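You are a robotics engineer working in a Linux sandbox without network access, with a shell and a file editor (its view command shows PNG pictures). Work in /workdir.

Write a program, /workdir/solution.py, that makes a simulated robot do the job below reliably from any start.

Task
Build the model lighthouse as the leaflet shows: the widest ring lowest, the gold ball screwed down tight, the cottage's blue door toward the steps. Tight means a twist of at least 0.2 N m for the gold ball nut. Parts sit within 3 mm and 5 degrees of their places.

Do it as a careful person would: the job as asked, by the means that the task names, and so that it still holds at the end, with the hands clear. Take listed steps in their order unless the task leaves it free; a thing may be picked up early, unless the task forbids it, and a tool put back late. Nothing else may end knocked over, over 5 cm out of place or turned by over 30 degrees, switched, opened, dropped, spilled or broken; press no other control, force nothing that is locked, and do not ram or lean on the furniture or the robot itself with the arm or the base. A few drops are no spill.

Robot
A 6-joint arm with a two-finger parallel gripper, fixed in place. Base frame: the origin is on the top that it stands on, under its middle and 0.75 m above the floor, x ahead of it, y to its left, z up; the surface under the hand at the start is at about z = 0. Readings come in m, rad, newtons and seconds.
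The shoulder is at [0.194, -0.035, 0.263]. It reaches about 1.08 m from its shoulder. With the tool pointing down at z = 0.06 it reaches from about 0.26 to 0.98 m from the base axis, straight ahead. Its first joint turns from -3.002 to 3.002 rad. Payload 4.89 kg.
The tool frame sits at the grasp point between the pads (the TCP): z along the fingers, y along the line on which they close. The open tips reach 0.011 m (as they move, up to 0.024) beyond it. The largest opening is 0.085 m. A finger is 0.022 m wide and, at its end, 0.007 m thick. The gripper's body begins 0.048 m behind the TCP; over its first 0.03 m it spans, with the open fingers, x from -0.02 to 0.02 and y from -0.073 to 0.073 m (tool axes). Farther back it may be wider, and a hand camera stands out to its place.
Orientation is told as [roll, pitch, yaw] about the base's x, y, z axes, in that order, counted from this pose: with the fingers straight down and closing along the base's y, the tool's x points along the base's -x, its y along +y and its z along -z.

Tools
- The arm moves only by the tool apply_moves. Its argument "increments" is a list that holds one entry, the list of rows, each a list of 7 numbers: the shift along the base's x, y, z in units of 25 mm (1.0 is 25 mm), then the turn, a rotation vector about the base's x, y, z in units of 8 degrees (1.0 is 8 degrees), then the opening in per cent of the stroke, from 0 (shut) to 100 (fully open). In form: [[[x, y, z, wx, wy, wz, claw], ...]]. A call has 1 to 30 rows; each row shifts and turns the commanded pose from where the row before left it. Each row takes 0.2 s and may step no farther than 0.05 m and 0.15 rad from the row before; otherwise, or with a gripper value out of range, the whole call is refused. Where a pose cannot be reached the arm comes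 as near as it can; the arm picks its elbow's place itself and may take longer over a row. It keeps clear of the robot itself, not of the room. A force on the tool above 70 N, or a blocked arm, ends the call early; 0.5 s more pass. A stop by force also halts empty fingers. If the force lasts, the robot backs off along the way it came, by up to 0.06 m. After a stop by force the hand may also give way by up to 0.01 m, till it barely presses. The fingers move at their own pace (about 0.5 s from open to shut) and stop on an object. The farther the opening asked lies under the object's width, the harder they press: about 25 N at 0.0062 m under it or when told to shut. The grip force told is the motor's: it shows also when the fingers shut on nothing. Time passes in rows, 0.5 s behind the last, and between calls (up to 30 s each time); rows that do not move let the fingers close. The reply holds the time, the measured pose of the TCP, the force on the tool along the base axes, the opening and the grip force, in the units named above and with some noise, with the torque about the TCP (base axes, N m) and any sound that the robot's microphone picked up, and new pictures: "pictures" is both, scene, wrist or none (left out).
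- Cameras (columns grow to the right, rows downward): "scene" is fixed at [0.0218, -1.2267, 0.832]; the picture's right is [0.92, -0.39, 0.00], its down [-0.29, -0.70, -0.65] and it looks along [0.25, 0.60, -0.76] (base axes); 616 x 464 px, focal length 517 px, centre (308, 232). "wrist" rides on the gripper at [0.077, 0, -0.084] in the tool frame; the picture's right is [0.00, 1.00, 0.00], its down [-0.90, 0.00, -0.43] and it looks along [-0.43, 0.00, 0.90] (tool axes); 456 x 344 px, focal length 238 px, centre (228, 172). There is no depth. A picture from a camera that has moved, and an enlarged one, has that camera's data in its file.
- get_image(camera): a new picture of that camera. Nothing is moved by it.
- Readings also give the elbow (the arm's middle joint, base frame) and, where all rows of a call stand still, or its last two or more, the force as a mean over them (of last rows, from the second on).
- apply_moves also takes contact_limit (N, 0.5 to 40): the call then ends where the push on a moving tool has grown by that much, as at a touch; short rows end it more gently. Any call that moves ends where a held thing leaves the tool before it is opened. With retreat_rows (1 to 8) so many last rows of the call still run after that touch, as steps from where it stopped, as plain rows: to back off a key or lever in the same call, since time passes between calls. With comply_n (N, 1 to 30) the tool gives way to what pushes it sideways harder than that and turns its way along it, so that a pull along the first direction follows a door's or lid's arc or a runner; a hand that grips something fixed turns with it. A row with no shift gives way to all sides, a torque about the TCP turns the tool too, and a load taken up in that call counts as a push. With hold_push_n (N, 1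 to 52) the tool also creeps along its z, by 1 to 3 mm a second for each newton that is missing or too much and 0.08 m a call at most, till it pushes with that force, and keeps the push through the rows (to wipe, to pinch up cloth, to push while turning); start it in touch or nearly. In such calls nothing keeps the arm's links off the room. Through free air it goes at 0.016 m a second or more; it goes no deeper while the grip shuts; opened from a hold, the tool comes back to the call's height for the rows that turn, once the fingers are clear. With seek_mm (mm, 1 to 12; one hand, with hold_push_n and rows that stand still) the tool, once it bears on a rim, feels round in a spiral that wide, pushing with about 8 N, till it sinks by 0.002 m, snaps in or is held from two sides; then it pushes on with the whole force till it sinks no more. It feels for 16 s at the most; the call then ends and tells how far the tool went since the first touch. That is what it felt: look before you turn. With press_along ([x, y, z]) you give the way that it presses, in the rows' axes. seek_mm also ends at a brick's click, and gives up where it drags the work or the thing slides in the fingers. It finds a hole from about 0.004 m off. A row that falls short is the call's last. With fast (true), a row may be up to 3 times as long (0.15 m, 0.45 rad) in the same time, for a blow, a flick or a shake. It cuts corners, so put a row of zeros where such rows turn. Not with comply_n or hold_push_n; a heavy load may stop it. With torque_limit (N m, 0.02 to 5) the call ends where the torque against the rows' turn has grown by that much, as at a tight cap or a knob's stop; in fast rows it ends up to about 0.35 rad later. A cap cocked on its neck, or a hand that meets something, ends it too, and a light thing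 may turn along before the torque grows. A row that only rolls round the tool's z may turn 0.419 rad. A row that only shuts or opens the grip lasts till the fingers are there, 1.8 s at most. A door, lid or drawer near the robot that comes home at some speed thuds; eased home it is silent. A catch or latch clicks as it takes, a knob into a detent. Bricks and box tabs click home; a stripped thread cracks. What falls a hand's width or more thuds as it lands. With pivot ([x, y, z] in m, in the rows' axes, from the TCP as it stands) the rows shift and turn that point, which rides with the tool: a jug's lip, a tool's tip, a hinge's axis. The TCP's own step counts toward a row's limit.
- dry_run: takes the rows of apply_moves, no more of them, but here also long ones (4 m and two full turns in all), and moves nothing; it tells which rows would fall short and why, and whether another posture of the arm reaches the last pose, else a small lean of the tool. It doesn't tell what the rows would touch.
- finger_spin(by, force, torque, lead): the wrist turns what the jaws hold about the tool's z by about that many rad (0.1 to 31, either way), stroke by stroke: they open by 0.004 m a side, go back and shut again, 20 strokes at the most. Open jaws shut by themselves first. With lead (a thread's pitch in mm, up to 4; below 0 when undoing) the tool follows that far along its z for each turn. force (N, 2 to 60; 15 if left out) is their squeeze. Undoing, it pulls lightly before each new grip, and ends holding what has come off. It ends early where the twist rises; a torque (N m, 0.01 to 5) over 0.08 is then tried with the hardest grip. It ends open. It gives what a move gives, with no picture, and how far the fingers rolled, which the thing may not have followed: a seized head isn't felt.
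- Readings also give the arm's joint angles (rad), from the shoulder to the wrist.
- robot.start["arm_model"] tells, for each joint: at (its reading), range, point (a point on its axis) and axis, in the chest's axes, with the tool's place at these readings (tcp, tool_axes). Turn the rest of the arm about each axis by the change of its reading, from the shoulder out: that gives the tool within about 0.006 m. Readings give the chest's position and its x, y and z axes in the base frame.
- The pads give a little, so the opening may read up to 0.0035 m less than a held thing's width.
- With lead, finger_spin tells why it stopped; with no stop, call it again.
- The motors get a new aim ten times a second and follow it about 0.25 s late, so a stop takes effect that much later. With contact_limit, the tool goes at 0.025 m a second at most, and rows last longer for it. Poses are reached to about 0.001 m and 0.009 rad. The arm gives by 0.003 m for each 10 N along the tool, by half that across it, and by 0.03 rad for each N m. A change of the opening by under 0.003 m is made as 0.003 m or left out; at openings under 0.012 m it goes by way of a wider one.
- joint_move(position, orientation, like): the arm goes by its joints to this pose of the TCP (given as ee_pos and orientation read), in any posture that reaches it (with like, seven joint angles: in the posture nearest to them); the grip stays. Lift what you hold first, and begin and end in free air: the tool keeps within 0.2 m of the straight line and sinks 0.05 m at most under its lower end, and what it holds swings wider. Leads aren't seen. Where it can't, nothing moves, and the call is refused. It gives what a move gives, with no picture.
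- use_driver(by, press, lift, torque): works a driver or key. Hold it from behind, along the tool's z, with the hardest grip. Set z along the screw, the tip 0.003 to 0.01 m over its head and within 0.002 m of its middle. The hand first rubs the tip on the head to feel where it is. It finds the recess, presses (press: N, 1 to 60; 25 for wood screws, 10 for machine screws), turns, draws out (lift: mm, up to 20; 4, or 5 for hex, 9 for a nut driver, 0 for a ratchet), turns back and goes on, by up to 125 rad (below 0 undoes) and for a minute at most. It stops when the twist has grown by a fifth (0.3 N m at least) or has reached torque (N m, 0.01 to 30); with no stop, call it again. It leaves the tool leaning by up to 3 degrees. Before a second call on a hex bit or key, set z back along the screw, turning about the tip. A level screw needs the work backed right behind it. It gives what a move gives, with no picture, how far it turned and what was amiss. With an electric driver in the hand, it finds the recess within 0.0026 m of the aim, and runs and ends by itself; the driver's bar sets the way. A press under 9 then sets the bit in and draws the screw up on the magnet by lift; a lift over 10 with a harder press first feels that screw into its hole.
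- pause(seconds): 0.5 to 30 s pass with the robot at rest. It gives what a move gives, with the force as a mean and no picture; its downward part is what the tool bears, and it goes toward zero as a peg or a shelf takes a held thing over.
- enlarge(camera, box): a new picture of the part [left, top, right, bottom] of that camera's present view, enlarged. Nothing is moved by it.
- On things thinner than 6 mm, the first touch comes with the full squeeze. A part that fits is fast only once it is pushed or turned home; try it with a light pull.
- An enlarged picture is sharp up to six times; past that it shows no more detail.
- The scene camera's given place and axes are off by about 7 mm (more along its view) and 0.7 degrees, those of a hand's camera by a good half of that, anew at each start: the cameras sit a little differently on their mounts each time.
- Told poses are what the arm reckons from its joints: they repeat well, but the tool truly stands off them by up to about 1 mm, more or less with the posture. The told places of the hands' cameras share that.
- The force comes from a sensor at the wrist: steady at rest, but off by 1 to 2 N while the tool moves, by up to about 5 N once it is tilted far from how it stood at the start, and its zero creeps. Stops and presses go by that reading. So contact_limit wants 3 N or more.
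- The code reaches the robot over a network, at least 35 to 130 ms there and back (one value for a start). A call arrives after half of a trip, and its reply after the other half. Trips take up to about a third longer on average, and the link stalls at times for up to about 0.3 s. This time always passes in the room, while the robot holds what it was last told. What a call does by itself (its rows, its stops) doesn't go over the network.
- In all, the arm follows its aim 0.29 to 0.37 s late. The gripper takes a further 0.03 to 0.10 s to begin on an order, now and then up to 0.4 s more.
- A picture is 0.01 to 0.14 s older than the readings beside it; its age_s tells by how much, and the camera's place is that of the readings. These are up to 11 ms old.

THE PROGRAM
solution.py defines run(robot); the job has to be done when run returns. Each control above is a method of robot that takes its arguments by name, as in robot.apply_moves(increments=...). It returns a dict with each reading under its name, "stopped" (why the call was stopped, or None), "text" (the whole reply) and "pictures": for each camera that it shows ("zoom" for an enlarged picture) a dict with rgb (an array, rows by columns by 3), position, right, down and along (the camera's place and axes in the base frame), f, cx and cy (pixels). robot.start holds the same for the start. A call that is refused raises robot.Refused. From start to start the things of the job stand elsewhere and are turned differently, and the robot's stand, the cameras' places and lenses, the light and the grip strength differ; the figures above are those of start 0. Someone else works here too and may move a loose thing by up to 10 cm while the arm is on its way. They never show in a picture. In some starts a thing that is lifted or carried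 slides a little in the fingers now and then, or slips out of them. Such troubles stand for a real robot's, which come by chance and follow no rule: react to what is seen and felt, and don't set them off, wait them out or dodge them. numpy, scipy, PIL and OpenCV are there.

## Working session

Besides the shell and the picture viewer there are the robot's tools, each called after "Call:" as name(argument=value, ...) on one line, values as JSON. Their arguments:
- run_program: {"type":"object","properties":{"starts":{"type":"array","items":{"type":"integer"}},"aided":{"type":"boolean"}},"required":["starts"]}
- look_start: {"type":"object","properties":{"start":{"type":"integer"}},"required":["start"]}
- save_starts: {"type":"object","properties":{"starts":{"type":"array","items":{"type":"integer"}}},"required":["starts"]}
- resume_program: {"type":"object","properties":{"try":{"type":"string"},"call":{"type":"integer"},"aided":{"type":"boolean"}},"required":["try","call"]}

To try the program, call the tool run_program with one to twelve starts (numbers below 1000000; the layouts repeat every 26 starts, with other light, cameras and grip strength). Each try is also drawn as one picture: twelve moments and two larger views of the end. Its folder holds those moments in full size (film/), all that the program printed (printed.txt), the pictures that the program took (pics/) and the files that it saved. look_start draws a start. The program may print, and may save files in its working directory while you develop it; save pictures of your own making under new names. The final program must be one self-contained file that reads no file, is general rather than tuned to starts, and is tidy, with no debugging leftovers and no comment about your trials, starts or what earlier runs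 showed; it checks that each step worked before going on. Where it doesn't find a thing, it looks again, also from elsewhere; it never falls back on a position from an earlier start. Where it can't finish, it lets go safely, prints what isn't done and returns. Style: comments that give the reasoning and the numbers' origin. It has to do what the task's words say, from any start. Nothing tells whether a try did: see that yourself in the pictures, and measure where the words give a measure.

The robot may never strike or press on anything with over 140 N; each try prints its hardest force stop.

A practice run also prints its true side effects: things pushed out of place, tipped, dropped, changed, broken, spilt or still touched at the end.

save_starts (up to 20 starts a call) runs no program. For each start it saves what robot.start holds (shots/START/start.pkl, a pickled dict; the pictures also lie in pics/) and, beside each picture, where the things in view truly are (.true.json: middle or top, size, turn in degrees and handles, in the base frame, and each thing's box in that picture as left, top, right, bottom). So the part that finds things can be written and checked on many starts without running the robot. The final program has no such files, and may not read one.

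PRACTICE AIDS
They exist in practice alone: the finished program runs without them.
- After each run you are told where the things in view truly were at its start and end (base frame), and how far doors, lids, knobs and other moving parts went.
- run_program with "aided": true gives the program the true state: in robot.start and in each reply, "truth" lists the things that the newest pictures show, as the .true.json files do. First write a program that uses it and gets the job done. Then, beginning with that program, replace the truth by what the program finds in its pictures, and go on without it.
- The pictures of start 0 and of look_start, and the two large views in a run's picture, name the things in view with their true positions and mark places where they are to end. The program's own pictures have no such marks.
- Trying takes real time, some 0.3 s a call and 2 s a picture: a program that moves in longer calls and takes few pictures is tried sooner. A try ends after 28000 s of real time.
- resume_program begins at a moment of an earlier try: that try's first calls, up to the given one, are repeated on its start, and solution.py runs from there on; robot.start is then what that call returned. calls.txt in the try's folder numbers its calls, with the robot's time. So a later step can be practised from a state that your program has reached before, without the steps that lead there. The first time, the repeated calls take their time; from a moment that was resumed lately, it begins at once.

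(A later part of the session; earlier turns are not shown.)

```bash
cd /workdir && cat src/f_world.py src/g_plan.py src/i_eyes.py
```

```text
# ----------------------------------------------------------------------------
# What stands where, and which poses and ways are clear
# ----------------------------------------------------------------------------

# Between its stops the hand keeps above any part that may lie somewhere unseen: 33 mm and a board.
STRAYS = Hull(UP[None], np.array([0.041]), 0 * UP, np.inf)


class World:
    AMPLE = 0.03        # clearances are only told up to this
    OVERHANG = 0.095    # how far the hand may stand out over the border: its half width and 2 cm

    def __init__(self):
        self.rock = None
        self.loose = {}             # kind -> pose on the table
        self.built = []             # kinds that sit on the rock
        self.boards = []
        self.leaflet = None
        self.border = None          # the sides of the area that the kit takes up
        self.failed = []            # tool poses that the arm could not get to
        self.held = None            # (kind, its pose in the tool's frame)

    def seat(self, kind):
        return self.rock @ kind.seat

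    def over_seat(self, kind, spot):
        return np.linalg.norm((spot - self.seat(kind)[:3, 3])[:2]) < 0.02 and spot[2] > kind.seat[2, 3]

    def floors(self, spot):
        """The heights at which a thing can lie near the spot."""
        due = PARTS[len(self.built)]
        if self.over_seat(due, spot):
            return (due.seat[2, 3], due.seat[2, 3] + 5 * MM)
        on_rock = ROCK_HULLS[0].at(self.rock).distance(np.r_[spot[:2], 0.02]) < 0.01
        return (0.0, BOARD_TOP, ROCK_TOP * MM)[:2 + bool(on_rock)]

    def draw_border(self):
        """The convex area round the kit and the robot. What stands outside it is not known."""
        points = [SHOULDER] + [where[:3, 3] for where in self.loose.values()]
        points += [apply(self.rock, ROCK.shape.middle) + 0.13 * level(a) for a in np.arange(12) * 30 * DEG]
        points += [corner for where in self.boards for corner in apply(where, BOARD.shape.outer)]
        points += list(apply(self.leaflet, [-0.21 * EY, 0.21 * EY]))
        self.border = ConvexHull(np.array(points)[:, :2]).equations

    def beyond_border(self, points):
        if self.border is None:
            return np.zeros(points.shape[:-1])
        return (points[..., :2] @ self.border[:, :2].T + self.border[:, 2]).max(-1)

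    def overhang(self, tools):
        """How far hand or wrist stand out over the border, at one pose or many."""
        corners = self.beyond_border(HAND_CORNERS @ np.swapaxes(tools[..., :3, :], -1, -2)).max(-1)
        return np.maximum(corners, self.beyond_border(tools[..., :3, 3] - TOOL * tools[..., :3, 2]) + WRIST_GIRTH)

    def allows(self, tools):
        """Which of the poses are in reach, over the known area, and unlike those that have failed."""
        joints = joints_for(tools)
        out = within_range(joints) & (self.overhang(tools) < self.OVERHANG)
        for failed in self.failed:
            out &= np.abs(joints - joints_for(failed)).max(-1) > 0.2
        return out

    def hulls(self, without=()):
        out = [STAND] + [BOARD.shape.hull.at(where) for where in self.boards if BOARD not in without]
        out += [kind.shape.hull.at(where) for kind, where in self.loose.items() if kind not in without]
        out += [kind.shape.hull.at(self.seat(kind)) for kind in self.built if kind not in without]
        if self.rock is not None and ROCK not in without:
            out += [hull.at(self.rock) for hull in ROCK_HULLS]
        if self.leaflet is not None and LEAFLET not in without:
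            out.append(LEAFLET_BODY.hull().at(self.leaflet))
        return out

    def room_at(self, balls, hulls):
        """The free room round each ball (x, y, z, radius)."""
        points, radius = balls[:, :3], balls[:, 3]
        room = np.minimum(points[:, 2], self.AMPLE + radius)
        for hull in hulls:
            near = ((points - hull.middle) ** 2).sum(1) < (hull.radius + self.AMPLE + radius) ** 2
            if near.any():
                room[near] = np.minimum(room[near], hull.distance(points[near]))
        return room - radius

    def rough_room(self, tools, opening, hulls):
        """An upper bound of the hand's clearance at many poses at once."""
        rough = hand(opening).rough
        points = rough[:, :3] @ tools[:, :3, :3].transpose(0, 2, 1) + tools[:, None, :3, 3]
        balls = np.c_[points.reshape(-1, 3), np.tile(rough[:, 3], len(tools))]
        return self.room_at(balls, hulls).reshape(len(tools), -1).min(1)

    def room(self, tool, opening, hulls, laden=False):
        """The clearance of hand and arm (the arm with 10 mm to spare), and of the load if asked."""
        joints = joints_for(tool)
        if np.isnan(joints).any():
            return -1.0
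        fine = hand(opening).fine
        balls = [np.c_[apply(tool, fine[:, :3]), fine[:, 3]], skeleton(joints)[1] + [0, 0, 0, 10 * MM]]
        if laden and self.held:
            kind, inside = self.held
            balls.append(np.c_[apply(tool @ inside, kind.shape.skin), np.zeros(len(kind.shape.skin))])
        return float(self.room_at(np.vstack(balls), hulls).min())

    @staticmethod
    def raised(tool, height):
        """The pose lifted to that height, and drawn in toward the base if the arm needs it."""
        inward = unit((SHOULDER - tool[:3, 3]) * [1, 1, 0])
        for pull in np.arange(0, 0.3, 0.03):
            out = shifted(tool, max(height - tool[2, 3], 0) * UP + pull * inward)
            if within_range(joints_for(out)):
                return out
        return tool

    def route(self, start, goal, opening):
        """Poses from start to goal that keep 15 mm clear, or less where the two ends do."""
        hulls = self.hulls() + [STRAYS]
        ends = [(end[:3, 3], self.room(end, opening, hulls, True) - 1.5 * MM) for end in (start, goal)]
        overhang = max(self.OVERHANG, self.overhang(start)) + 0.05      # the way bulges beyond its ends

        def clear(tool):
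            needed = min(15 * MM, *(room + 0.1 * np.linalg.norm(tool[:3, 3] - at) for at, room in ends))
            return self.overhang(tool) < overhang and self.room(tool, opening, hulls, True) >= needed

        legs = {}

        def leg(a, b):
            key = a.tobytes() + b.tobytes()
            if key not in legs:
                path = joint_path(a, b) if effort(a, b) > 1e-3 else []
                halves = [skeleton((joints_for(p) + joints_for(q)) / 2)[0] for p, q in zip([a] + path, path)]
                legs[key] = path if all(map(clear, path + halves)) else None
            return legs[key]

        def ways():
            yield []
            for height in (max(start[2, 3], goal[2, 3]), 0.16, 0.3, 0.38):
                up, over = self.raised(start, height), self.raised(goal, height)
                yield from ([up], [over], [up, over])
            # Failing these, by way of any poses near the two ends.
            scatter = np.random.default_rng(0).normal(size=(2, 60, 6)) * [0.2, 0.25, 0.35, 0.3, 0.3, 0.4]
            near = []
            for end, steps in zip((start, goal), scatter):
                tools = [skeleton(joints)[0] for joints in joints_for(end) + steps]
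                near.append([tool for tool in tools if tool[2, 3] > end[2, 3] and self.allows(tool)
                             and clear(tool) and leg(end, tool)][:8])
            yield from itertools.product(*near)

        for way in ways():
            stops = [start, *way, goal]
            if all(leg(a, b) is not None for a, b in zip(stops, stops[1:])):
                # A still row at each stop keeps the lagging arm from cutting the corner.
                paths = [leg(a, b) for a, b in zip(stops, stops[1:])]
                return [tool for path in paths for tool in path + path[-1:]]
        return None


# ----------------------------------------------------------------------------
# Choosing a grip that suits both the place where a part lies and where it goes
# ----------------------------------------------------------------------------

LIFT = 0.045        # over the tallest part (33 mm) and a board
OVERHEAD = 0.03     # a part is carried in this far above what guides it
BACK_OFF = 0.05


def entry_of(kind):
    """How far above its seat a part first meets what guides it: the plinth, the walls or the rod."""
    return {COTTAGE: 7 * MM, COTTAGE_ROOF: 6 * MM}.get(kind, ROD_TOP * MM - kind.seat[2, 3])


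def discomfort(joints):
    """Prefers a bent elbow, and a wrist that is neither folded nor near the end of its roll."""
    elbow, twist, roll = joints[..., 2], joints[..., 4], np.abs(joints[..., 5])
    return (3 * np.maximum(0.6 - elbow, 0) + 0.3 * np.abs(twist - np.pi / 2)
            + 0.15 * roll + 1.5 * np.maximum(roll - 2.4, 0))


class Stance:
    """A tool pose at which the fingers shut or open, and the opening that there is room for."""

    def __init__(self, cost, tool=None, opening=None):
        self.cost, self.tool, self.opening = cost, tool, opening


def best_stance(world, tools, width, rise, hulls, limit=np.inf, leaving=False):
    """The best of these tool poses, each with the upright way of height `rise` above it."""
    best = Stance(limit)
    tools = tools[tools[:, 2, 2] < 0.1]
    above = tools.copy()
    above[:, 2, 3] += rise
    joints, joints_above = joints_for(tools), joints_for(above)
    usable = world.allows(tools) & world.allows(above) & (np.abs(joints - joints_above).max(1) < 1.5)
    tools, costs = tools[usable], np.maximum(discomfort(joints), discomfort(joints_above))[usable]
    if not len(tools) or costs.min() >= limit:
        return best

    def tightness(room):
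        """Poses are good to about 1 mm, so less room is refused; up to 4 mm, more is better."""
        return np.where(room < 0.9 * MM, np.inf, 0.12 * np.maximum(4 - room / MM, 0) ** 2)

    least = costs + tightness(world.rough_room(tools, width, hulls))
    for k in np.argsort(least):
        if least[k] >= best.cost:
            break
        way = [shifted(tools[k], h * UP) for h in np.r_[0, np.arange(15 * MM, rise, 0.04), rise]]
        if leaving:
            way.append(shifted(tools[k], -BACK_OFF * tools[k][:3, 2]))
        shut = world.room(tools[k], width, hulls)
        for play, price in ((6 * MM, 0), (2.5 * MM, 0.8)):
            room = shut
            for tool in way:
                if costs[k] + price + tightness(room) < best.cost:
                    room = min(room, world.room(tool, width + 2 * play, hulls))
            if costs[k] + price + tightness(room) < best.cost:
                best = Stance(costs[k] + price + float(tightness(room)), tools[k], width + 2 * play)
    return best


def plan_move(world, kind, goals, rise, grips):
    """The best (grip, stance for taking) by which the part can go to one of the goals, or None."""
    hulls = world.hulls(without=[kind])
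    sources = world.loose[kind] @ kind.alike
    best, lowest = None, 9.0        # dearer than this, a move is too doubtful to try
    for grip in grips:
        if grip.flaw >= lowest:
            break
        # The fingers close nearly level, so that neither has to get under the part.
        takes, puts = (tools[np.abs(tools[:, 2, 1]) < slope] for tools, slope in
                       ((sources @ grip.tool, 0.55), (goals @ grip.tool, 0.1)))
        put = best_stance(world, puts, grip.width, rise, hulls, lowest - grip.flaw, leaving=True)
        if put.tool is not None:
            take = best_stance(world, takes, grip.width, LIFT, hulls, lowest - grip.flaw - put.cost)
            if take.tool is not None:
                best, lowest = (grip, take), grip.flaw + take.cost + put.cost
    return best


def free_spots(world, near):
    """Bare places on the table, in easy reach and 9 cm or more from everything, nearest first."""
    spots = np.array([SHOULDER * [1, 1, 0] + r * level(a) for r in np.arange(0.42, 0.78, 0.04)
                      for a in np.arange(-np.pi, np.pi, 0.06)])
    room = 0.06 - world.beyond_border(spots)
    for hull in world.hulls():
        room = np.minimum(room, hull.distance(spots + 4 * MM * UP))
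    cost = np.linalg.norm(spots - near, axis=1) + 4 * np.maximum(0.14 - room, 0)
    return [spots[k] for k in np.argsort(cost) if room[k] > 0.09]


def resting_poses(kind, rest, spot):
    """All the ways in which the part can lie on that side at the spot."""
    spins = ALL_ROUND[:1] if kind.round and abs(rest[2]) > 0.99 else ALL_ROUND[::2]
    return np.array([kind.resting(spin[:3, :3] @ swing(rest, -UP), spot) @ alike
                     for spin in spins for alike in kind.alike])


# ----------------------------------------------------------------------------
# Getting about, and taking pictures with the hand's camera
# ----------------------------------------------------------------------------

def from_above(directions):
    return 2.5 * np.arccos(directions[:, 2])


def from_the_side(earlier, elevation=42 * DEG, azimuth=None):
    """Prefers slanting views, from that azimuth if given, and 50 degrees or more from the earlier ones."""
    def cost(directions):
        out = 4 * np.abs(np.arcsin(directions[:, 2]) - elevation)
        if azimuth is not None:
            out += 3 * np.abs(wrap(np.arctan2(directions[:, 1], directions[:, 0]) - azimuth))
        for other in earlier:
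            out += 6 * np.maximum(50 * DEG - np.arccos(np.clip(directions @ other, -1, 1)), 0)
        return out
    return cost


def along(direction):
    return lambda directions: -3 * directions @ direction


# Where in the picture a thing may be put: clear of the fingers, which fill its lower corners.
ANYWHERE = unit([(0, -0.42, 1), (-0.6, -0.35, 1), (0.6, -0.35, 1), (0, -0.15, 1), (-0.3, -0.4, 1), (0.3, -0.4, 1)])
CENTRAL = unit([(0, -0.25, 1), (-0.25, -0.25, 1), (0.25, -0.25, 1)])


class Eyes:
    def __init__(self, arm, world):
        self.arm, self.world, self.mount = arm, world, Mount()
        lens = arm.robot.start["pictures"]["wrist"]
        self.f, self.half = lens["f"], np.array([lens["cx"], lens["cy"]])

    def travel(self, goal):
        path = self.world.route(self.arm.aim, goal, self.arm.opening)
        stopped = "there is no clear way" if path is None else self.arm.follow(path)
        if stopped:
            self.world.failed.append(goal)
            raise Blocked(f"the arm did not arrive ({stopped})")

    def screens(self, tool, subjects):
        """All that may hide the subjects. Things are shrunk a little, as the subject may touch them."""
        out = [hull.at(tool).grown(0.7 * MM) for hull in hand(self.arm.opening).hulls[:-2]]
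        out += [hull.grown(-MM) for hull in self.world.hulls(without=[BOARD, LEAFLET, *subjects])]
        if self.world.held and self.world.held[0] not in subjects:
            kind, inside = self.world.held
            out.append(kind.shape.hull.at(tool @ inside).grown(2 * MM))
        return out

    def whole(self, subjects=()):
        picture = self.arm.robot.get_image(camera="wrist")["pictures"]["wrist"]
        return View(picture, self.mount, self.screens(self.arm.tool, subjects))

    def zoom(self, point, size, subjects):
        """An enlarged picture that takes in `size` metres round the point."""
        eye = self.arm.tool @ pose(CAMERA_AXES, CAMERA_AT) @ self.mount.pose()
        local = apply(inverse(eye), point)
        depth = max(local[2], 0.03)
        share = np.clip(0.5 * size * self.f * np.linalg.norm(local) / depth ** 2 / self.half[1], 1 / 6, 1)
        half = share * self.half
        middle = np.clip(self.half + self.f * local[:2] / depth, half, 2 * self.half - half)
        reply = self.arm.robot.enlarge(camera="wrist", box=[float(v) for v in np.r_[middle - half, middle + half]])
        return View(reply["pictures"]["zoom"], self.mount, self.screens(self.arm.tool, subjects))

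    def best_stand(self, point, distance, size, subjects, prefer, rots, bearings):
        """The tool pose that puts the camera at that distance from the point, with a clear view of it."""
        now = self.arm.aim
        if rots is None:
            azimuths = heading(np.cross(now[:3, 1], UP)) + np.arange(12) * 30 * DEG
            rots = [pointing(a, lean * DEG) for a in azimuths for lean in (-20, 0, 20, 35, 50)]
        tools = np.array([pose(rot, point - rot @ (CAMERA_AT + far * CAMERA_AXES @ bearing))
                          for rot in rots for bearing in bearings for far in (distance, 1.3 * distance)])
        eyes = tools[:, :3, 3] + tools[:, :3, :3] @ CAMERA_AT
        joints = joints_for(tools)
        cost = (prefer(unit(eyes - point)) + 0.5 * discomfort(joints) + np.tile([0, 0.7], len(tools) // 2)
                + 0.3 * np.abs(joints - joints_for(now)).max(1))
        cost[~self.world.allows(tools)] = np.inf
        hulls = self.world.hulls() + [STRAYS]
        probes = point + 0.3 * size * np.array([0 * UP, EX, -EX, EY, -EY])
        chosen = []
        for k in np.argsort(cost):
            if not cost[k] < min(chosen, default=[np.inf])[0]:
                break
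            if self.world.room(tools[k], self.arm.opening, hulls, True) > 15 * MM:
                hidden = np.any([hull.cuts(probes, eyes[k]) for hull in self.screens(tools[k], subjects)], axis=0)
                chosen.append((cost[k] + 4 * hidden.mean(), k))
        if not chosen:
            raise Blocked("there is no place to look from")
        return tools[min(chosen)[1]]

    def stand_for(self, point, distance, size, subjects, prefer, rots=None, bearings=ANYWHERE):
        for _ in range(2):
            with contextlib.suppress(Blocked):      # a pose that fails is on record, so the next one differs
                return self.travel(self.best_stand(point, distance, size, subjects, prefer, rots, bearings))
        self.travel(self.best_stand(point, 1.3 * distance, size, subjects, prefer, None, ANYWHERE))

    def look(self, point, size, subjects, prefer, distance=0.18, rots=None):
        self.stand_for(point, distance, size, subjects, prefer, rots)
        return self.zoom(point, size, subjects)
```

```bash
cd /workdir && cat src/h_search.py src/h_sweep.py src/h_tell.py
```

```text
# ----------------------------------------------------------------------------
# Finding a part's pose from its rough place
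# ----------------------------------------------------------------------------

class EdgeMap:
    """How plain an edge is, by place and direction, at a grain of `cell` metres near the point."""

    DIRECTIONS = 8

    def __init__(self, view, point, cell):
        self.view = view
        shrink = min(1.0, 1 / (cell * view.scale(point)))
        size = np.maximum(np.round(view.size * shrink).astype(int), 8)
        self.shrink = size / view.size
        small = cv2.GaussianBlur(cv2.resize(view.tone, tuple(size), interpolation=cv2.INTER_AREA), (0, 0), 0.6)
        gx, gy = cv2.Sobel(small, -1, 1, 0, scale=1 / 8), cv2.Sobel(small, -1, 0, 1, scale=1 / 8)
        xx, xy, yy = (gx * gx).sum(2), (gx * gy).sum(2), (gy * gy).sum(2)
        planes = []
        for a in np.arange(self.DIRECTIONS) * np.pi / self.DIRECTIONS:
            c, s = np.cos(a), np.sin(a)
            across = np.sqrt(np.abs(c * c * xx + 2 * c * s * xy + s * s * yy))
            along = np.sqrt(np.abs(s * s * xx - 2 * c * s * xy + c * c * yy))
            strength = np.clip((across - 1.7 * along - 1.5) / 8, 0, 1).astype(np.float32)
            planes.append(np.pad(cv2.GaussianBlur(strength, (0, 0), 0.8), 1))
        self.planes = np.array(planes)

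    def scores(self, shape, where, offsets, most=90):
        """The sum of the edge strength under the shape's edges for each offset, and their count."""
        view = self.view
        local, tangent = shape.edges(apply(inverse(where), view.eye[:3, 3]), most)
        points = apply(where, local)
        seen = view.frames(view.project(points)) & ~view.blocked(points)
        points, tangent = points[seen], tangent[seen] @ where[:3, :3].T
        pixels, middle = view.project(points), apply(where, shape.middle)
        along = view.project(points + MM * tangent) - pixels
        plane = np.round(np.arctan2(along[:, 0], -along[:, 1]) / np.pi * self.DIRECTIONS).astype(int)
        moved = pixels[:, None] + (view.project(middle + offsets) - view.project(middle))
        cells = np.clip((moved + 0.5) * self.shrink + 1, 0, np.array(self.planes.shape[:0:-1]) - 1).astype(int)
        return self.planes[plane[:, None] % self.DIRECTIONS, cells[..., 1], cells[..., 0]].sum(0), len(points)


def slide(shape, where, maps, span, step, lifts):
    """The best (score, pose) among level shifts of up to `span`, at each of these heights."""
    steps = np.arange(-round(span / step), round(span / step) + 1) * step
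    offsets = np.array(box(steps, steps, lifts))
    sums, counts = zip(*[edges.scores(shape, where, offsets) for edges in maps])
    scores = sum(sums) / max(sum(counts), 30)
    return scores.max(), shifted(where, offsets[scores.argmax()])


TIPS = [turn(tilt * level(a)) for tilt, count in ((12 * DEG, 6), (24 * DEG, 10))
        for a in np.arange(count) * 2 * np.pi / count]


def rough_poses(kind, spot, views, span, floors):
    """Likely (score, pose) of the part near the spot, the best first.

    It lies on one of its sides, on one of the floors; over a board's edge it tips by up to 30 degrees."""
    maps = [EdgeMap(view, spot, 1.5 * MM) for view in views]
    level_ones = []
    for rest in kind.rests:
        spins = 1 if kind.round and abs(rest[2]) > 0.99 else 24 if kind.round else 36
        for a in np.arange(spins) * 2 * np.pi / spins:
            where = kind.resting(turn(a * UP) @ swing(rest, -UP), spot)
            level_ones.append(slide(kind.shape, where, maps, span, 1.5 * MM, floors))
    level_ones.sort(key=lambda found: -found[0])
    out = list(level_ones)
    # Tipped, a part matches its level picture poorly, so the upright pose is always tried.
    upright = [found for found in level_ones if found[1][2, 2] > 0.99]
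    for _, where in distinct(kind, level_ones[:1] + upright, 2):
        for tip in TIPS:
            tipped = kind.resting(tip @ where[:3, :3], apply(where, kind.shape.middle))
            out.append(slide(kind.shape, tipped, maps, 9 * MM, 1.5 * MM, (0, 3 * MM)))
    return sorted(out, key=lambda found: -found[0])


def look_alike(kind, a, b):
    """Whether two poses of a part are near enough for a fit to go from one to the other."""
    middle = kind.shape.middle
    axes = (2,) if kind.round else (0, 2)
    # Turned end for end, the cottage, its roof, the lens and the glass have the same edges.
    same = [(a[:3, k] @ b[:3, k]) for k in axes]
    same = [abs(c) if k == 0 or kind in (LENS, GLASS, COTTAGE) else c for c, k in zip(same, axes)]
    return np.linalg.norm(apply(a, middle) - apply(b, middle)) < 3 * MM and min(same) > np.cos(9 * DEG)


def distinct(kind, candidates, count):
    out = []
    for candidate in candidates:
        if len(out) < count and not any(look_alike(kind, candidate[1], other[1]) for other in out):
            out.append(candidate)
    return out


def levelled(kind, where, floors):
    """The nearest pose in which the part lies flat on one of its sides, or None if it is tipped."""
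    down = -where[2, :3]
    if kind.round:
        rests = kind.rests @ turn(heading(down) * UP).T
    else:
        rests = np.vstack([kind.rests @ alike[:3, :3].T for alike in kind.alike])
    rest = rests[np.argmax(rests @ down)]
    if angle(rest, down) > (20 if kind is NUT and rest[2] < -0.99 else 6) * DEG:
        return None
    rot = swing(where[:3, :3] @ rest, -UP) @ where[:3, :3]
    middle = apply(where, kind.shape.middle)
    return min((kind.resting(rot, middle, floor) for floor in floors),
               key=lambda flat: abs(apply(flat, kind.shape.middle)[2] - middle[2]))


def polish(kind, where, views, reach, floors, finest=0.15 * MM):
    """Fit freely; then take the level pose instead if it explains the pictures about as well."""
    found = fit(kind.shape, where, views, reach, finest=finest)
    flat = levelled(kind, found.pose, floors)
    if flat is not None:
        flat = fit(kind.shape, flat, views, max(1.5 * MM, 3 * finest), FLAT, finest)
        flat.score += 0.04
        found = best_fit([found, flat])
    lowest = apply(found.pose, kind.shape.outer)[:, 2].min()
    if not -3 * MM < lowest < max(floors) + 4 * MM:
        found.score *= 0.6
    return found


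def find_pose(kind, spot, views, span, floors, tries=5, finest=0.15 * MM):
    candidates = rough_poses(kind, spot, views, span, floors)
    upright = [candidate for candidate in candidates if candidate[1][2, 2] > 0.99]
    return best_fit(polish(kind, where, views, 3 * MM, floors, finest)
                    for _, where in distinct(kind, upright[:1] + candidates, tries))


AXES = [np.sin(tilt) * level(a) + np.cos(tilt) * UP for tilt in np.arange(13) * 15 * DEG
        for a in np.linspace(0, 2 * np.pi, max(1, round(24 * np.sin(tilt))), endpoint=False)]


def find_collar(where, views, floors):
    """The nut's attitude shows only by its small collar, so every axis is tried at a fine grain.

    Its round outline fits any attitude fairly well. So the length of edge that a pose explains
    is counted, not its share, less the 0.3 of it that a pose explains by chance."""
    middle, cell = middle_of(NUT, where), 0.7 * MM
    maps = [EdgeMap(view, middle, cell) for view in views]
    offsets = cell * np.array(box(range(-6, 7), range(-6, 7), (0,)))
    candidates = []
    for rot in (swing(UP, axis) for axis in AXES):
        start = pose(rot, middle - rot @ NUT.shape.middle)
        # At this grain the views do not agree on the place, so each is matched by itself.
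        matches = [edges.scores(NUT.shape, start, offsets, most=None) for edges in maps]
        candidates.append((sum(sums.max() - 0.3 * count for sums, count in matches),
                           shifted(start, np.mean([offsets[sums.argmax()] for sums, _ in matches], axis=0))))
    chosen = distinct(NUT, candidates[:1] + sorted(candidates, key=lambda found: -found[0]), 8)
    return max((polish(NUT, start, views, 3 * MM, floors) for _, start in chosen),
               key=lambda one: one.count * (one.score - 0.3))


def squared_up(kind, where):
    """A round part's pose with its y axis level, so that one of its grips closes level."""
    if not kind.round:
        return where
    z = where[:3, 2]
    y = unit(np.cross(UP, z if abs(z[2]) < 0.9995 else where[:3, 3] - SHOULDER))
    y = unit(y - (y @ z) * z)
    return pose(np.c_[np.cross(y, z), y, z], where[:3, 3])


# ----------------------------------------------------------------------------
# Finding the large things (rock, boards, leaflet) anywhere on the table
# ----------------------------------------------------------------------------

def paleness(rgb):
    """Blue over red: about 0.25 on the table, 0.45 on a board, and 0.7 to 1 on grey and white."""
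    return np.minimum(rgb[..., 2] / np.maximum(rgb[..., 0], 40), 0.75)


def wood_paleness(rgb):
    pale = paleness(rgb)
    return np.where((pale < 0.65) & (rgb[..., 1] > 0.55 * rgb[..., 0]), pale, np.nan)


def printed_paper(rgb):
    """1 where a bright pale sheet bears print. The wall has no print, and the floor is darker."""
    grey = rgb.mean(2)
    paper = (paleness(rgb) > 0.65) & (grey > 0.75 * np.percentile(rgb[..., 0], 90))
    ink = cv2.morphologyEx(grey, cv2.MORPH_BLACKHAT, np.ones((9, 9), np.uint8)) > 0.25 * grey
    sheet = cv2.morphologyEx(paper.astype(np.uint8), cv2.MORPH_CLOSE, np.ones((15, 15), np.uint8))
    return sheet * np.minimum(cv2.blur((ink * sheet).astype(np.float32), (41, 41)) / 0.05, 1)


def rim_pairs(corners, width):
    """Pairs of points, one just inside and one just outside, round an anticlockwise outline (mm)."""
    pairs = []
    for a, b in loop(np.array(corners) * MM):
        out = unit(np.cross(b - a, UP))
        pairs += [(point - width * out, point + width * out) for point in line_points(a, b, 0.025)]
    return np.array(pairs)


def leaflet_pairs():
    """Along its foot and up both sides, and from its face to the table in front."""
    rise = np.array([191, 0, 266]) / 266
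    face = [(z * rise + y * EY, -18 * EX + y * EY) for y in np.linspace(-190, 190, 12) for z in (20, 80)]
    sides = [(z * rise + s * 190 * EY, z * rise + s * 232 * EY) for s in (-1, 1) for z in range(20, 180, 20)]
    return np.array(face + sides) * MM


class Landmark:
    """A large thing, known by how much more of some `measure` it shows than what lies round it."""

    def __init__(self, kind, pairs, measure, contrast, least_edges):
        self.kind, self.pairs, self.measure = kind, pairs, measure
        self.contrast, self.least_edges = contrast, least_edges

    def find(self, views, centre, count):
        """The poses of up to `count` of it. A true one shows 0.7 or more of the full contrast."""
        fits = [self.refit(where, views) for score, where in itertools.islice(self.sweep(views, centre), 3)
                if score > 0.62]
        if count == 1:
            fits.sort(key=lambda one: -one.score)
        return [one.pose for one in fits if one.score > self.least_edges][:count]

    def sweep(self, views, centre, half=0.65, cell=6 * MM):
        """Try its outline at every place and turn. Yields the best poses, each well apart from the others."""
        margin = int(np.linalg.norm(self.pairs[..., :2], axis=-1).max() / cell) + 2
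        count = 2 * int(half / cell) + 1
        steps = (np.arange(count + 2 * margin) - margin - count // 2) * cell
        grid = np.stack(np.broadcast_arrays(centre[0] + steps[:, None], centre[1] + steps, 0), -1)
        images = [self.measure(view.rgb).astype(np.float32) / self.contrast for view in views]

        @functools.lru_cache(None)
        def layer(height):
            total, number = 0, 0
            for view, image in zip(views, images):
                pixels = view.project(grid + height * UP).astype(np.float32)
                value = cv2.remap(image, pixels, None, cv2.INTER_LINEAR)
                seen = view.shows(pixels) & ~np.isnan(value)
                total, number = total + np.where(seen, value, 0), number + seen
            return (np.where(number > 0, total, np.nan) / np.maximum(number, 1)).astype(np.float32)

        def under(point):
            i, j = np.round(point[:2] / cell).astype(int) + margin
            return layer(round(point[2], 2))[i:i + count, j:j + count]

        turns = np.arange(0, 360 // len(self.kind.alike), 4) * DEG
        scores = np.array([sum(np.nan_to_num(np.clip(under(inner) - under(outer), -1, 1))
                               for inner, outer in self.pairs @ turn(a * UP).T) for a in turns]) / len(self.pairs)
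        while scores.max() > 0.2:
            k, i, j = np.unravel_index(scores.argmax(), scores.shape)
            yield float(scores.max()), pose(turn(turns[k] * UP), grid[i + margin, j + margin])
            apart = np.abs(wrap((turns - turns[k]) * len(self.kind.alike))) > 45 * DEG
            scores[~apart, max(i - 10, 0):i + 11, max(j - 10, 0):j + 11] = 0

    def refit(self, where, views):
        """Fit its edges, starting from a few poses round this rough one."""
        middle = apply(where, self.kind.shape.middle)
        starts = [turned_about(where, middle, a * DEG * UP) for a in (0, -4, 4, -9, 9)]
        starts += [shifted(where, 0.018 * side * where[:3, 1]) for side in (-1, 1)]
        return best_fit(fit(self.kind.shape, start, views, 9 * MM, FLAT, 1.5 * MM) for start in starts)


ROCK_SIGN = Landmark(ROCK, rim_pairs(ROCK_BODY.corners[ROCK_BODY.corners[:, 2] == 0] / MM + 10 * UP, 12 * MM),
                     paleness, 0.35, 0.3)
BOARD_SIGN = Landmark(BOARD, rim_pairs([(-130, -90, 8), (130, -90, 8), (130, 90, 8), (-130, 90, 8)], 10 * MM),
                      wood_paleness, 0.12, 0.0)
LEAFLET_SIGN = Landmark(LEAFLET, leaflet_pairs(), printed_paper, 0.8, 0.3)


# ----------------------------------------------------------------------------
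# Noticing the small parts, and telling which is which
# ----------------------------------------------------------------------------

# The ranges of green over red, blue over red, and red against the wood round it. They are taken
# with the rock as neutral grey, and leave room for glare and shade.
COLOURS = {"white": ((0.83, 1.2), (0.68, 1.4), (0.55, 9)), "red": ((0, 0.52), (0, 0.5), (0.35, 9)),
           "brick": ((0.45, 0.67), (0, 0.48), (0.4, 9)), "dark": ((0.8, 1.4), (0.6, 1.9), (0, 0.5)),
           "yellow": ((0.72, 0.9), (0, 0.3), (0.4, 9)), "gold": ((0.58, 0.745), (0, 0.3), (0.35, 9)),
           "glass": ((0.78, 1.1), (0.5, 1.1), (0.4, 1.1)), "wood": ((0.6, 0.88), (0, 0.68), (0.55, 9))}


def grey_of(rock, views):
    """The colour of the rock's top, relative to its red: the camera's colour cast."""
    points = apply(rock, np.array(box(np.linspace(10, 60, 6), np.linspace(-45, 25, 8), (ROCK_TOP,))) * MM)
    colour = np.median(np.vstack([view.colours(view.project(points)) for view in views]), axis=0)
    return colour / colour[0]


def has_colour(name, colours, view, grey):
    r, g, b = np.moveaxis(colours / grey, -1, 0) + 1
    measures = (g / r, b / r, r / np.median(view.rgb[::4, ::4, 0]))
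    return np.all([(low <= value) & (value <= high) for value, (low, high) in zip(measures, COLOURS[name])], axis=0)


def around(spot, radii):
    return np.array([spot + r * level(a) for r in radii for a in np.arange(0, 2 * np.pi, 0.004 / r)])


def busy_map(view, grid, cell, grey):
    """For each point of a level grid: the plain edges there as a tensor (xx, xy, yy), and whether
    it is white or red, which is all that shows in the middle of a large ring."""
    pixels = view.project(grid)
    top = view.tones(pixels, max(0.6 * cell * view.scale(grid.mean((0, 1))), 0.5))
    gx, gy = cv2.Sobel(top, -1, 1, 0, scale=1 / 8), cv2.Sobel(top, -1, 0, 1, scale=1 / 8)
    tensor = np.stack([(gx * gx).sum(2), (gx * gy).sum(2), (gy * gy).sum(2)], -1)
    power = tensor[..., 0] + tensor[..., 2] + 1e-6
    tensor *= (np.clip((np.sqrt(power) - 5) / 6, 0, 1) / power)[..., None]
    plain = [has_colour(name, view.colours(pixels), view, grey) for name in ("white", "red")]
    return np.dstack([tensor, plain[0] | plain[1]]) * view.shows(pixels)[..., None]


def unexplained_spots(view, world, grey):
    """Yields places where edges run in more than one direction and no known thing accounts for them.

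    The world is asked anew each time, so a part that has been told is not reported twice."""
    cell, count, eye = 1.5 * MM, 480, view.eye[:3, 3]
    steps = (np.arange(count) - count // 2) * cell
    grid = (view.on_level(view.centre * [1, 0.65], BOARD_TOP + MM)
            + np.stack(np.broadcast_arrays(steps[:, None], steps, 0), -1))
    busy = busy_map(view, grid, cell, grey)
    coarse = grid[1::3, 1::3].reshape(-1, 3)

    def fine(mask):
        return np.kron(mask.reshape(count // 3, -1), np.ones((3, 3), bool))

    def hidden(points, hulls):
        return np.any([hull.grown(5 * MM).cuts(points, eye) for hull in hulls], axis=0)

    # Passed over: what is far off or seen at a slant, the boards' rims, and the rock but for its flat top.
    rock = [hull.at(world.rock) for hull in ROCK_HULLS]
    on_rock = hidden(coarse, rock[:1])
    busy[..., 3] *= ~fine(on_rock)
    ignored = on_rock & (rock[0].distance(view.on_level(view.project(coarse), ROCK_TOP * MM) - 0.02 * UP) > -0.019)
    ignored |= hidden(coarse, rock[1:]) | (world.beyond_border(coarse) > 0.13) | (unit(eye - coarse)[:, 2] < 0.6)
    for where in world.boards:
        outside = (np.abs(apply(inverse(where), coarse)) - BOARD.shape.outer.max(0))[:, :2].max(1)
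        ignored |= np.abs(outside) < 5 * MM
    while True:
        free = ~fine(ignored | hidden(coarse, world.hulls(without=[BOARD, ROCK])))
        xx, xy, yy, plain = np.moveaxis(cv2.GaussianBlur(busy * free[..., None], (0, 0), 0.013 / cell), -1, 0)
        # Parts come to 0.12 or more; shadows, glare and wood figure seldom to 0.08.
        notable = free * ((xx + yy) / 2 - np.hypot((xx - yy) / 2, xy) + 0.15 * plain)
        if notable.max() < 0.085:
            return
        peak = grid.reshape(-1, 3)[notable.argmax()]
        ignored |= np.linalg.norm(coarse - peak, axis=1) < 0.022
        spot, ring = view.on_level(view.project(peak), 0.02), around(peak, [0.045])
        ring = ring[~hidden(ring, world.hulls(without=[BOARD])) & view.shows(view.project(ring))]
        on_table = len(ring) < 20 or has_colour("wood", view.colours(view.project(ring)), view, grey).mean() > 0.35
        if on_table and view.shows(view.project(around(spot, [0.033]))).mean() > 0.85:
            yield spot


def covered(view, spots):
    """At which of these spots the search for unexplained ones would have noticed a part."""
    rim = np.array([0.042 * level(a) for a in np.arange(8) * np.pi / 4])
    return (view.shows(view.project(spots[:, None] + rim)).all(1) & ~view.blocked(spots)
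            & (unit(view.eye[:3, 3] - spots)[:, 2] > 0.68))


def colour_of(kind, where, view):
    points = kind.shape.skin[::3]
    points = apply(where, points[~kind.shape.hides(points, apply(inverse(where), view.eye[:3, 3]))])
    return np.median(view.colours(view.project(points)), axis=0)


def identify(kinds, spot, view, floors, grey):
    """Yields each (kind, fit) whose shape and colour can explain an enlarged picture of the spot."""
    near = view.colours(view.project(around(spot, np.arange(4, 30, 4) * MM)))
    for kind in kinds:
        if has_colour(kind.colour, near, view, grey).mean() > 0.04:
            one = find_pose(kind, spot, [view], 21 * MM, floors, tries=8 if kind in (LENS, GLASS) else 3, finest=0.3 * MM)
            if one.seen > 0.5 and has_colour(kind.colour, colour_of(kind, one.pose, view), view, grey):
                yield kind, one
```

```bash
cd /workdir && cat src/j_scout.py; cat src/x_note.py src/y_dev.py
```

```text
# ----------------------------------------------------------------------------
# Keeping the world's record true
# ----------------------------------------------------------------------------

class Scout:
    # High places to look from: how far beyond the table's middle, seen from the robot, and facing where
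    # (degrees). On this line the air is free. The second round is for when the first has missed something.
    ROUNDS = [[(-0.2, 90), (0.08, 90), (0.08, -90), (-0.2, -90)],
              [(-0.25, -45), (-0.25, 45), (-0.06, 130), (-0.06, 0), (0.12, 0), (-0.06, -130)]]

    def __init__(self, eyes):
        self.eyes, self.arm, self.world = eyes, eyes.arm, eyes.world
        scene = View(self.arm.robot.start["pictures"]["scene"], Mount())
        self.middle = scene.on_level(scene.centre, 0)       # the fixed camera is aimed at the work
        self.grey = None            # the camera's colour cast
        self.last_seen = {}         # kind -> spot
        self.ruled_out = []         # (kind, spot) that a closer look has not borne out

    def survey(self):
        """Find the rock, the two boards and the leaflet, first from high up and then more exactly."""
        world, views = self.world, []
        for stations in self.ROUNDS:
            views += self.overview(stations)
            rock, leaflet = (sign.find(views, self.middle, 1) for sign in (ROCK_SIGN, LEAFLET_SIGN))
            boards = BOARD_SIGN.find(views, self.middle, 2)
            if rock and leaflet and len(boards) == 2:
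                break
        if not (rock and leaflet):
            raise Mishap("the rock or the leaflet is not to be seen")
        world.rock, world.leaflet, world.boards = rock[0], leaflet[0], boards
        world.draw_border()
        self.calibrate()
        world.leaflet = LEAFLET_SIGN.refit(world.leaflet, views).pose
        world.boards = [BOARD_SIGN.refit(where, views).pose for where in boards]
        world.draw_border()

    def overview(self, stations):
        out, views = unit((self.middle - SHOULDER) * [1, 1, 0]), []
        for beyond, facing in stations:
            rot = pointing(heading(out) + facing * DEG)
            with contextlib.suppress(Blocked):
                tool = pose(rot, self.middle + beyond * out + 0.5 * UP - rot @ CAMERA_AT)
                self.eyes.travel(self.world.raised(tool, 0.4))
                views.append(self.eyes.whole([ROCK]))
        return views

    def calibrate(self):
        """Find the rock exactly, and how the hand's camera truly sits, with the hand turned five ways."""
        world, eyes = self.world, self.eyes
        middle, plinth, tip = apply(world.rock, np.array([(45, -15, 30), (*PLINTH_AT, 30), (0, 0, ROD_TOP - 8)]) * MM)
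        outward = heading(middle - SHOULDER)
        whole, close = [], []
        for turned, lean, far in ((-120, 0, True), (-60, 25, False), (0, -15, True), (60, 0, False), (120, 15, True)):
            rots = [pointing(outward + (turned + a) * DEG, (lean + b) * DEG)
                    for a in (0, -20, 20) for b in (0, -10, 10)]
            point, distance = (middle, 0.36) if far else (plinth, 0.22)
            eyes.stand_for(point, distance, 0.06, [ROCK], from_the_side([], 62 * DEG), rots)
            close.append(eyes.zoom(plinth, 0.08, [ROCK]))
            if far:
                whole.append(eyes.zoom(middle, 0.24, [ROCK]))
                close.append(eyes.zoom(tip, 0.06, [ROCK]))
        found = fit(ROCK.shape, world.rock, whole, 12 * MM, FLAT, 0.8 * MM, eyes.mount)
        found = fit(ROCK_MARKS, found.pose, close, 2.5 * MM, FLAT, mount=eyes.mount)
        note("calibrated", found.score, mm(eyes.mount.error), mm(found.pose[:3, 3]), heading(found.pose[:3, 0]) / DEG)
        if found.score < 0.3:
            raise Mishap("the rock's plinth and rod are not where they seemed to be")
        world.rock, self.grey = found.pose, self.grey if world.built else grey_of(found.pose, whole)

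    def glance(self):
        """Take a wide picture, and put on record the parts in it that are not yet. Returns the view."""
        world, view = self.world, self.eyes.whole()
        for spot in unexplained_spots(view, world, self.grey):
            kinds = [kind for kind in PARTS[len(world.built):] if not any(
                kind is other and np.linalg.norm(spot - there) < 0.02 for other, there in self.ruled_out)]
            if kinds:
                close = self.eyes.zoom(spot, 0.11, PARTS)
                # It takes better evidence to move a part's record than to give it a first one.
                found = [(one.score, kind, one.pose)
                         for kind, one in identify(kinds, spot, close, world.floors(spot), self.grey)
                         if one.score > (0.5 if kind in world.loose else 0.3)]
                note("  spot", mm(spot[:2]), [(str(k), round(s, 2)) for s, k, _ in found])
                if found:
                    _, kind, world.loose[kind] = max(found, key=lambda entry: entry[0])
                else:
                    self.ruled_out += [(kind, spot) for kind in kinds]
        return view

    def search(self, wanted):
        """Look over the table, the likeliest places first, until the wanted parts are on record."""
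        world = self.world
        steps = np.arange(-0.9, 0.9, 0.025)
        cells = apply(world.rock, box(steps, steps, (0.03,)))
        cells = cells[(world.beyond_border(cells) < 0.1) & (STAND.distance(cells) > 0.02)
                      & (LEAFLET_BODY.hull().at(world.leaflet).distance(cells) > 0)]
        likely = [self.last_seen[kind] for kind in wanted if kind in self.last_seen]
        likely = likely or [where[:3, 3] for where in world.boards + [world.rock]][:2]
        far = np.linalg.norm(cells[:, None, :2] - np.array(likely)[:, :2], axis=2).min(1)
        neighbours = np.linalg.norm(cells[:, None] - cells, axis=2) < 0.13
        for distance, prefer in ((0.3, from_above), (0.24, from_the_side([], 60 * DEG))):
            chance = np.exp(-far / 0.06)
            while chance.any():
                if all(kind in world.loose for kind in wanted):
                    return
                best = (neighbours @ chance * (chance > 0)).argmax()
                with contextlib.suppress(Blocked):
                    self.eyes.stand_for(cells[best], distance, 0.15, [], prefer, bearings=CENTRAL)
                    view = self.glance()
                    chance[covered(view, cells)] = 0
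                chance[np.linalg.norm(cells - cells[best], axis=1) < 0.04] = 0
                note("  scan", mm(cells[best][:2]), int((chance > 0).sum()), len(world.loose))
            self.ruled_out = []
        missing = [str(kind) for kind in wanted if kind not in world.loose]
        if missing:
            raise Mishap("not to be found: " + ", ".join(missing))

    def inspect(self, kind):
        """Find a loose part's pose exactly, from above and from the side. Returns the fit and its views."""
        world, eyes = self.world, self.eyes
        size = 2 * kind.shape.radius + 0.03
        for _ in range(6):
            if kind not in world.loose:
                self.search([kind])
            spot = middle_of(kind, world.loose[kind])
            eyes.stand_for(spot, 0.19, size, [kind], from_above, bearings=CENTRAL)
            self.glance()
            if np.linalg.norm(middle_of(kind, world.loose[kind]) - spot) > 0.012:
                continue
            views = [eyes.zoom(spot, size, [kind])]
            for _ in range(2 if kind is NUT else 1):
                earlier = [direction_of(view, spot) for view in views]
                views.append(eyes.look(spot, size, [kind], from_the_side(earlier, azimuth=self.door_side(kind))))
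            found = find_pose(kind, spot, views, 15 * MM, world.floors(spot), 8 if kind in (LENS, GLASS) else 5)
            if kind is NUT:
                found = find_collar(found.pose, views, world.floors(spot))
            note("inspect", kind, found.score, mm(middle_of(kind, found.pose)), "tilt", angle(found.pose[:3, 2], UP) / DEG, mm(found.shifts[0]))
            self.last_seen[kind] = spot
            if found.score > 0.3:
                world.loose[kind] = door_first(found.pose, views) if kind is COTTAGE else squared_up(kind, found.pose)
                return found, views
            self.ruled_out.append((kind, spot))
            del world.loose[kind]
        raise Mishap(f"the {kind} cannot be made out")

    def door_side(self, kind):
        """The cottage is looked at from a long side, on which there is the door or the bare back wall."""
        if kind is not COTTAGE:
            return None
        where = self.world.loose[kind]
        return heading(where[:3, 1] * np.sign(where[:3, 1] @ (SHOULDER - where[:3, 3])))

    def sight(self, kind, rot):
        """The part's seat as the arm reckons it with the hand turned so, by a view from each side."""
        guide, shape, size = {COTTAGE: (ROCK, PLINTH_ALONE, 0.08), COTTAGE_ROOF: (COTTAGE, COTTAGE.shape, 0.09)}.get(
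            kind, (ROCK, ROD_END, 0.05))
        where = self.world.seat(guide)
        point = apply(where, shape.middle)
        views = [self.eyes.look(point, size, [guide], along(side * rot[:, 1]), 0.16, [rot]) for side in (-1, 1)]
        found = fit(shape, where, views, 4 * MM, np.array([4 * MM, 4 * MM, 0.1 * MM, 1e-4, 1e-4, 3 * DEG]))
        note("  sight", found.score, found.seen, mm(apply(found.pose, shape.middle) - point), gap(found.pose, where)[1] / DEG, mm(found.shifts[0]))
        return found.pose @ inverse(guide.seat) @ kind.seat if found.score > 0.4 else None

    def find_rock_again(self):
        world, views = self.world, []
        for stations in self.ROUNDS:
            views += self.overview(stations)
            for world.rock in ROCK_SIGN.find(views, self.middle, 1):
                return self.calibrate()
        raise Mishap("the rock is not to be seen")

    def sits(self, kind, seat):
        """Whether the part is on its seat: by a picture from here, or if in doubt by two from the side."""
        eyes, spot, size = self.eyes, middle_of(kind, seat), 2 * kind.shape.radius + 0.03
        self.world.loose[kind] = seat
        found = fit(kind.shape, seat, [eyes.zoom(spot, size, [kind])], 2 * MM, np.array([MM] * 3 + [2 * DEG] * 3))
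        note("  seated", found.score, found.seen, mm(found.pose[:3, 3] - seat[:3, 3]), gap(found.pose, seat)[1] / DEG)
        if not (found.score > 0.5 and found.seen > 0.5 and is_near(kind, found.pose, seat)):
            views = []
            for _ in range(2):
                earlier = [direction_of(view, spot) for view in views]
                views.append(eyes.look(spot, size, [kind], from_the_side(earlier, 35 * DEG)))
            found = best_fit(fit(kind.shape, shifted(seat, up * UP), views, 4 * MM) for up in (0, 5 * MM))
            note("  seated2", found.score, found.seen, mm(found.pose[:3, 3] - seat[:3, 3]), gap(found.pose, seat)[1] / DEG)
        self.world.loose[kind] = found.pose
        if found.score < 0.3 or is_near(kind, found.pose, seat):
            del self.world.loose[kind]
        return found.score >= 0.3 and is_near(kind, found.pose, seat)


def is_near(kind, where, seat):
    """The task allows 3 mm and 5 degrees. Heights are read less well, and the ball's lean hardly at all."""
    off = middle_of(kind, where) - middle_of(kind, seat)
    upright = kind is NUT or gap(where, seat)[1] < 4 * DEG
    return upright and np.linalg.norm(off[:2]) < 2.5 * MM and abs(off[2]) < 3.5 * MM


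def door_first(where, views):
    """The cottage's pose, turned so that its door is on the -y side.

    Blue less red over their sum is about 0.75 on the door, and under 0 on the white back wall."""
    patch = np.array(box(np.linspace(-2.5, 2.5, 4), (-19,), np.linspace(4, 12, 5))) * MM
    evidence = 0
    for sign, spin in zip((1, -1), HALF_ROUND):
        points = apply(where @ spin, patch)
        for view in views:
            if direction_of(view, points[0]) @ -(where @ spin)[:3, 1] > 0.3:
                red, _, blue = view.colours(view.project(points)).mean(0)
                evidence += sign * ((blue - red) / (blue + red) - 0.3)
    note("door", evidence)
    if abs(evidence) < 0.1:
        raise Mishap("the cottage's door cannot be seen")
    return where if evidence > 0 else where @ HALF_ROUND[1]


def note(*words):
    print(*[round(w, 2) if isinstance(w, float) else w for w in words])


def mm(v):
    return np.round(np.asarray(v) * 1e3, 1).tolist()


def describe(plan):
    g = plan[0]
    return "lean %d tip %s flaw %.2f cost %.2f open %.0f" % (round(np.arctan2(-g.tool[2, 0], -g.tool[2, 2]) / DEG), mm(apply(g.tool, [0, 0, fingertip(g.width)])), g.flaw, plan[1].cost, (plan[1].opening - g.width) / MM)


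# ---- development hooks (not part of the final program) ----
import pickle, traceback, sys
NAMES={'widest white tower ring':RINGS[0],'wide red tower ring':RINGS[1],'middle white tower ring':RINGS[2],'narrow red tower ring':RINGS[3],'narrowest white tower ring':RINGS[4],'gallery':GALLERY,'yellow lens':LENS,'lantern glass':GLASS,'round red roof':ROUND_ROOF,'white cottage':COTTAGE,'cottage roof':COTTAGE_ROOF,'gold ball nut':NUT}
LOG=[]; CALLS=[]; TRUTH={}; JOB=[]
class Spy:
    def __init__(s,robot):
        s.r=robot; s.start=robot.start; s.Refused=robot.Refused; s.n=0; s.see(robot.start)
    def see(s,r):
        for t in r.get('truth') or []:
            o=TRUTH.get(t['name']); k=NAMES.get(t['name'])
            if o and np.linalg.norm(np.subtract(o['centre'],t['centre']))>0.003 and not(k and JOB and (k in JOB[0].world.built or (JOB[0].world.held and JOB[0].world.held[0] is k))):
                print('   #%d TRUTH moved'%s.n,t['name'],o['centre'],'->',t['centre'],'yaw',o.get('yaw'),t.get('yaw'),'tilt',t.get('tilt'))
            TRUTH[t['name']]=t
    def __getattr__(s,name):
        def call(**kw):
            r=getattr(s.r,name)(**kw); s.see(r); s.n+=1
            CALLS.append((s.n,name,kw,{k:v for k,v in r.items() if k not in('pictures','truth')}))
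            if r.get('stopped') and not any(w in r['stopped'] for w in('as much as was asked','sank','twist')): print('   #%d'%s.n,r['stopped'])
            if 'heard' in r['text']: print('   #%d'%s.n,[l for l in r['text'].split('\n') if 'heard' in l])
            for cam,p in (r.get('pictures') or {}).items():
                J=JOB[0]; W=J.world; f=sys._getframe(1); st=[]
                while f and len(st)<5: st.append(f.f_code.co_name); f=f.f_back
                import cv2
                LOG.append(dict(n=s.n,cam=kw.get('camera'),zoom=cam=='zoom',stack=st,pic={**p,'rgb':cv2.imencode('.png',np.asarray(p['rgb']))[1]},tool=J.arm.tool.copy(),opening=J.arm.opening,mount=J.eyes.mount.error.copy(),truth=r.get('truth'),
                    rock=W.rock,loose={k.name:v.copy() for k,v in W.loose.items()},built=[k.name for k in W.built],held=W.held and (W.held[0].name,W.held[1].copy()),boards=list(W.boards),leaflet=W.leaflet,kind=CUR[0]))
            return r
        return call
CUR=[None]
_add=Job.add
def add(self,kind):
    CUR[0]=kind.name; print('==',kind,'call',self.robot.n,'t',self.arm.reply['time']); return _add(self,kind)
Job.add=add
_run=run
def run(robot):
    spy=Spy(robot); init=Job.__init__
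    def init2(self,r): JOB[:]=[self]; init(self,r)
    Job.__init__=init2
    try: _run(spy)
    except Exception: print(traceback.format_exc())
    finally:
        Job.__init__=init
        pickle.dump(dict(log=LOG,calls=CALLS,start=robot.start),open('log.pkl','wb')); print('END call',spy.n,'t',JOB[0].arm.reply['time'])
```

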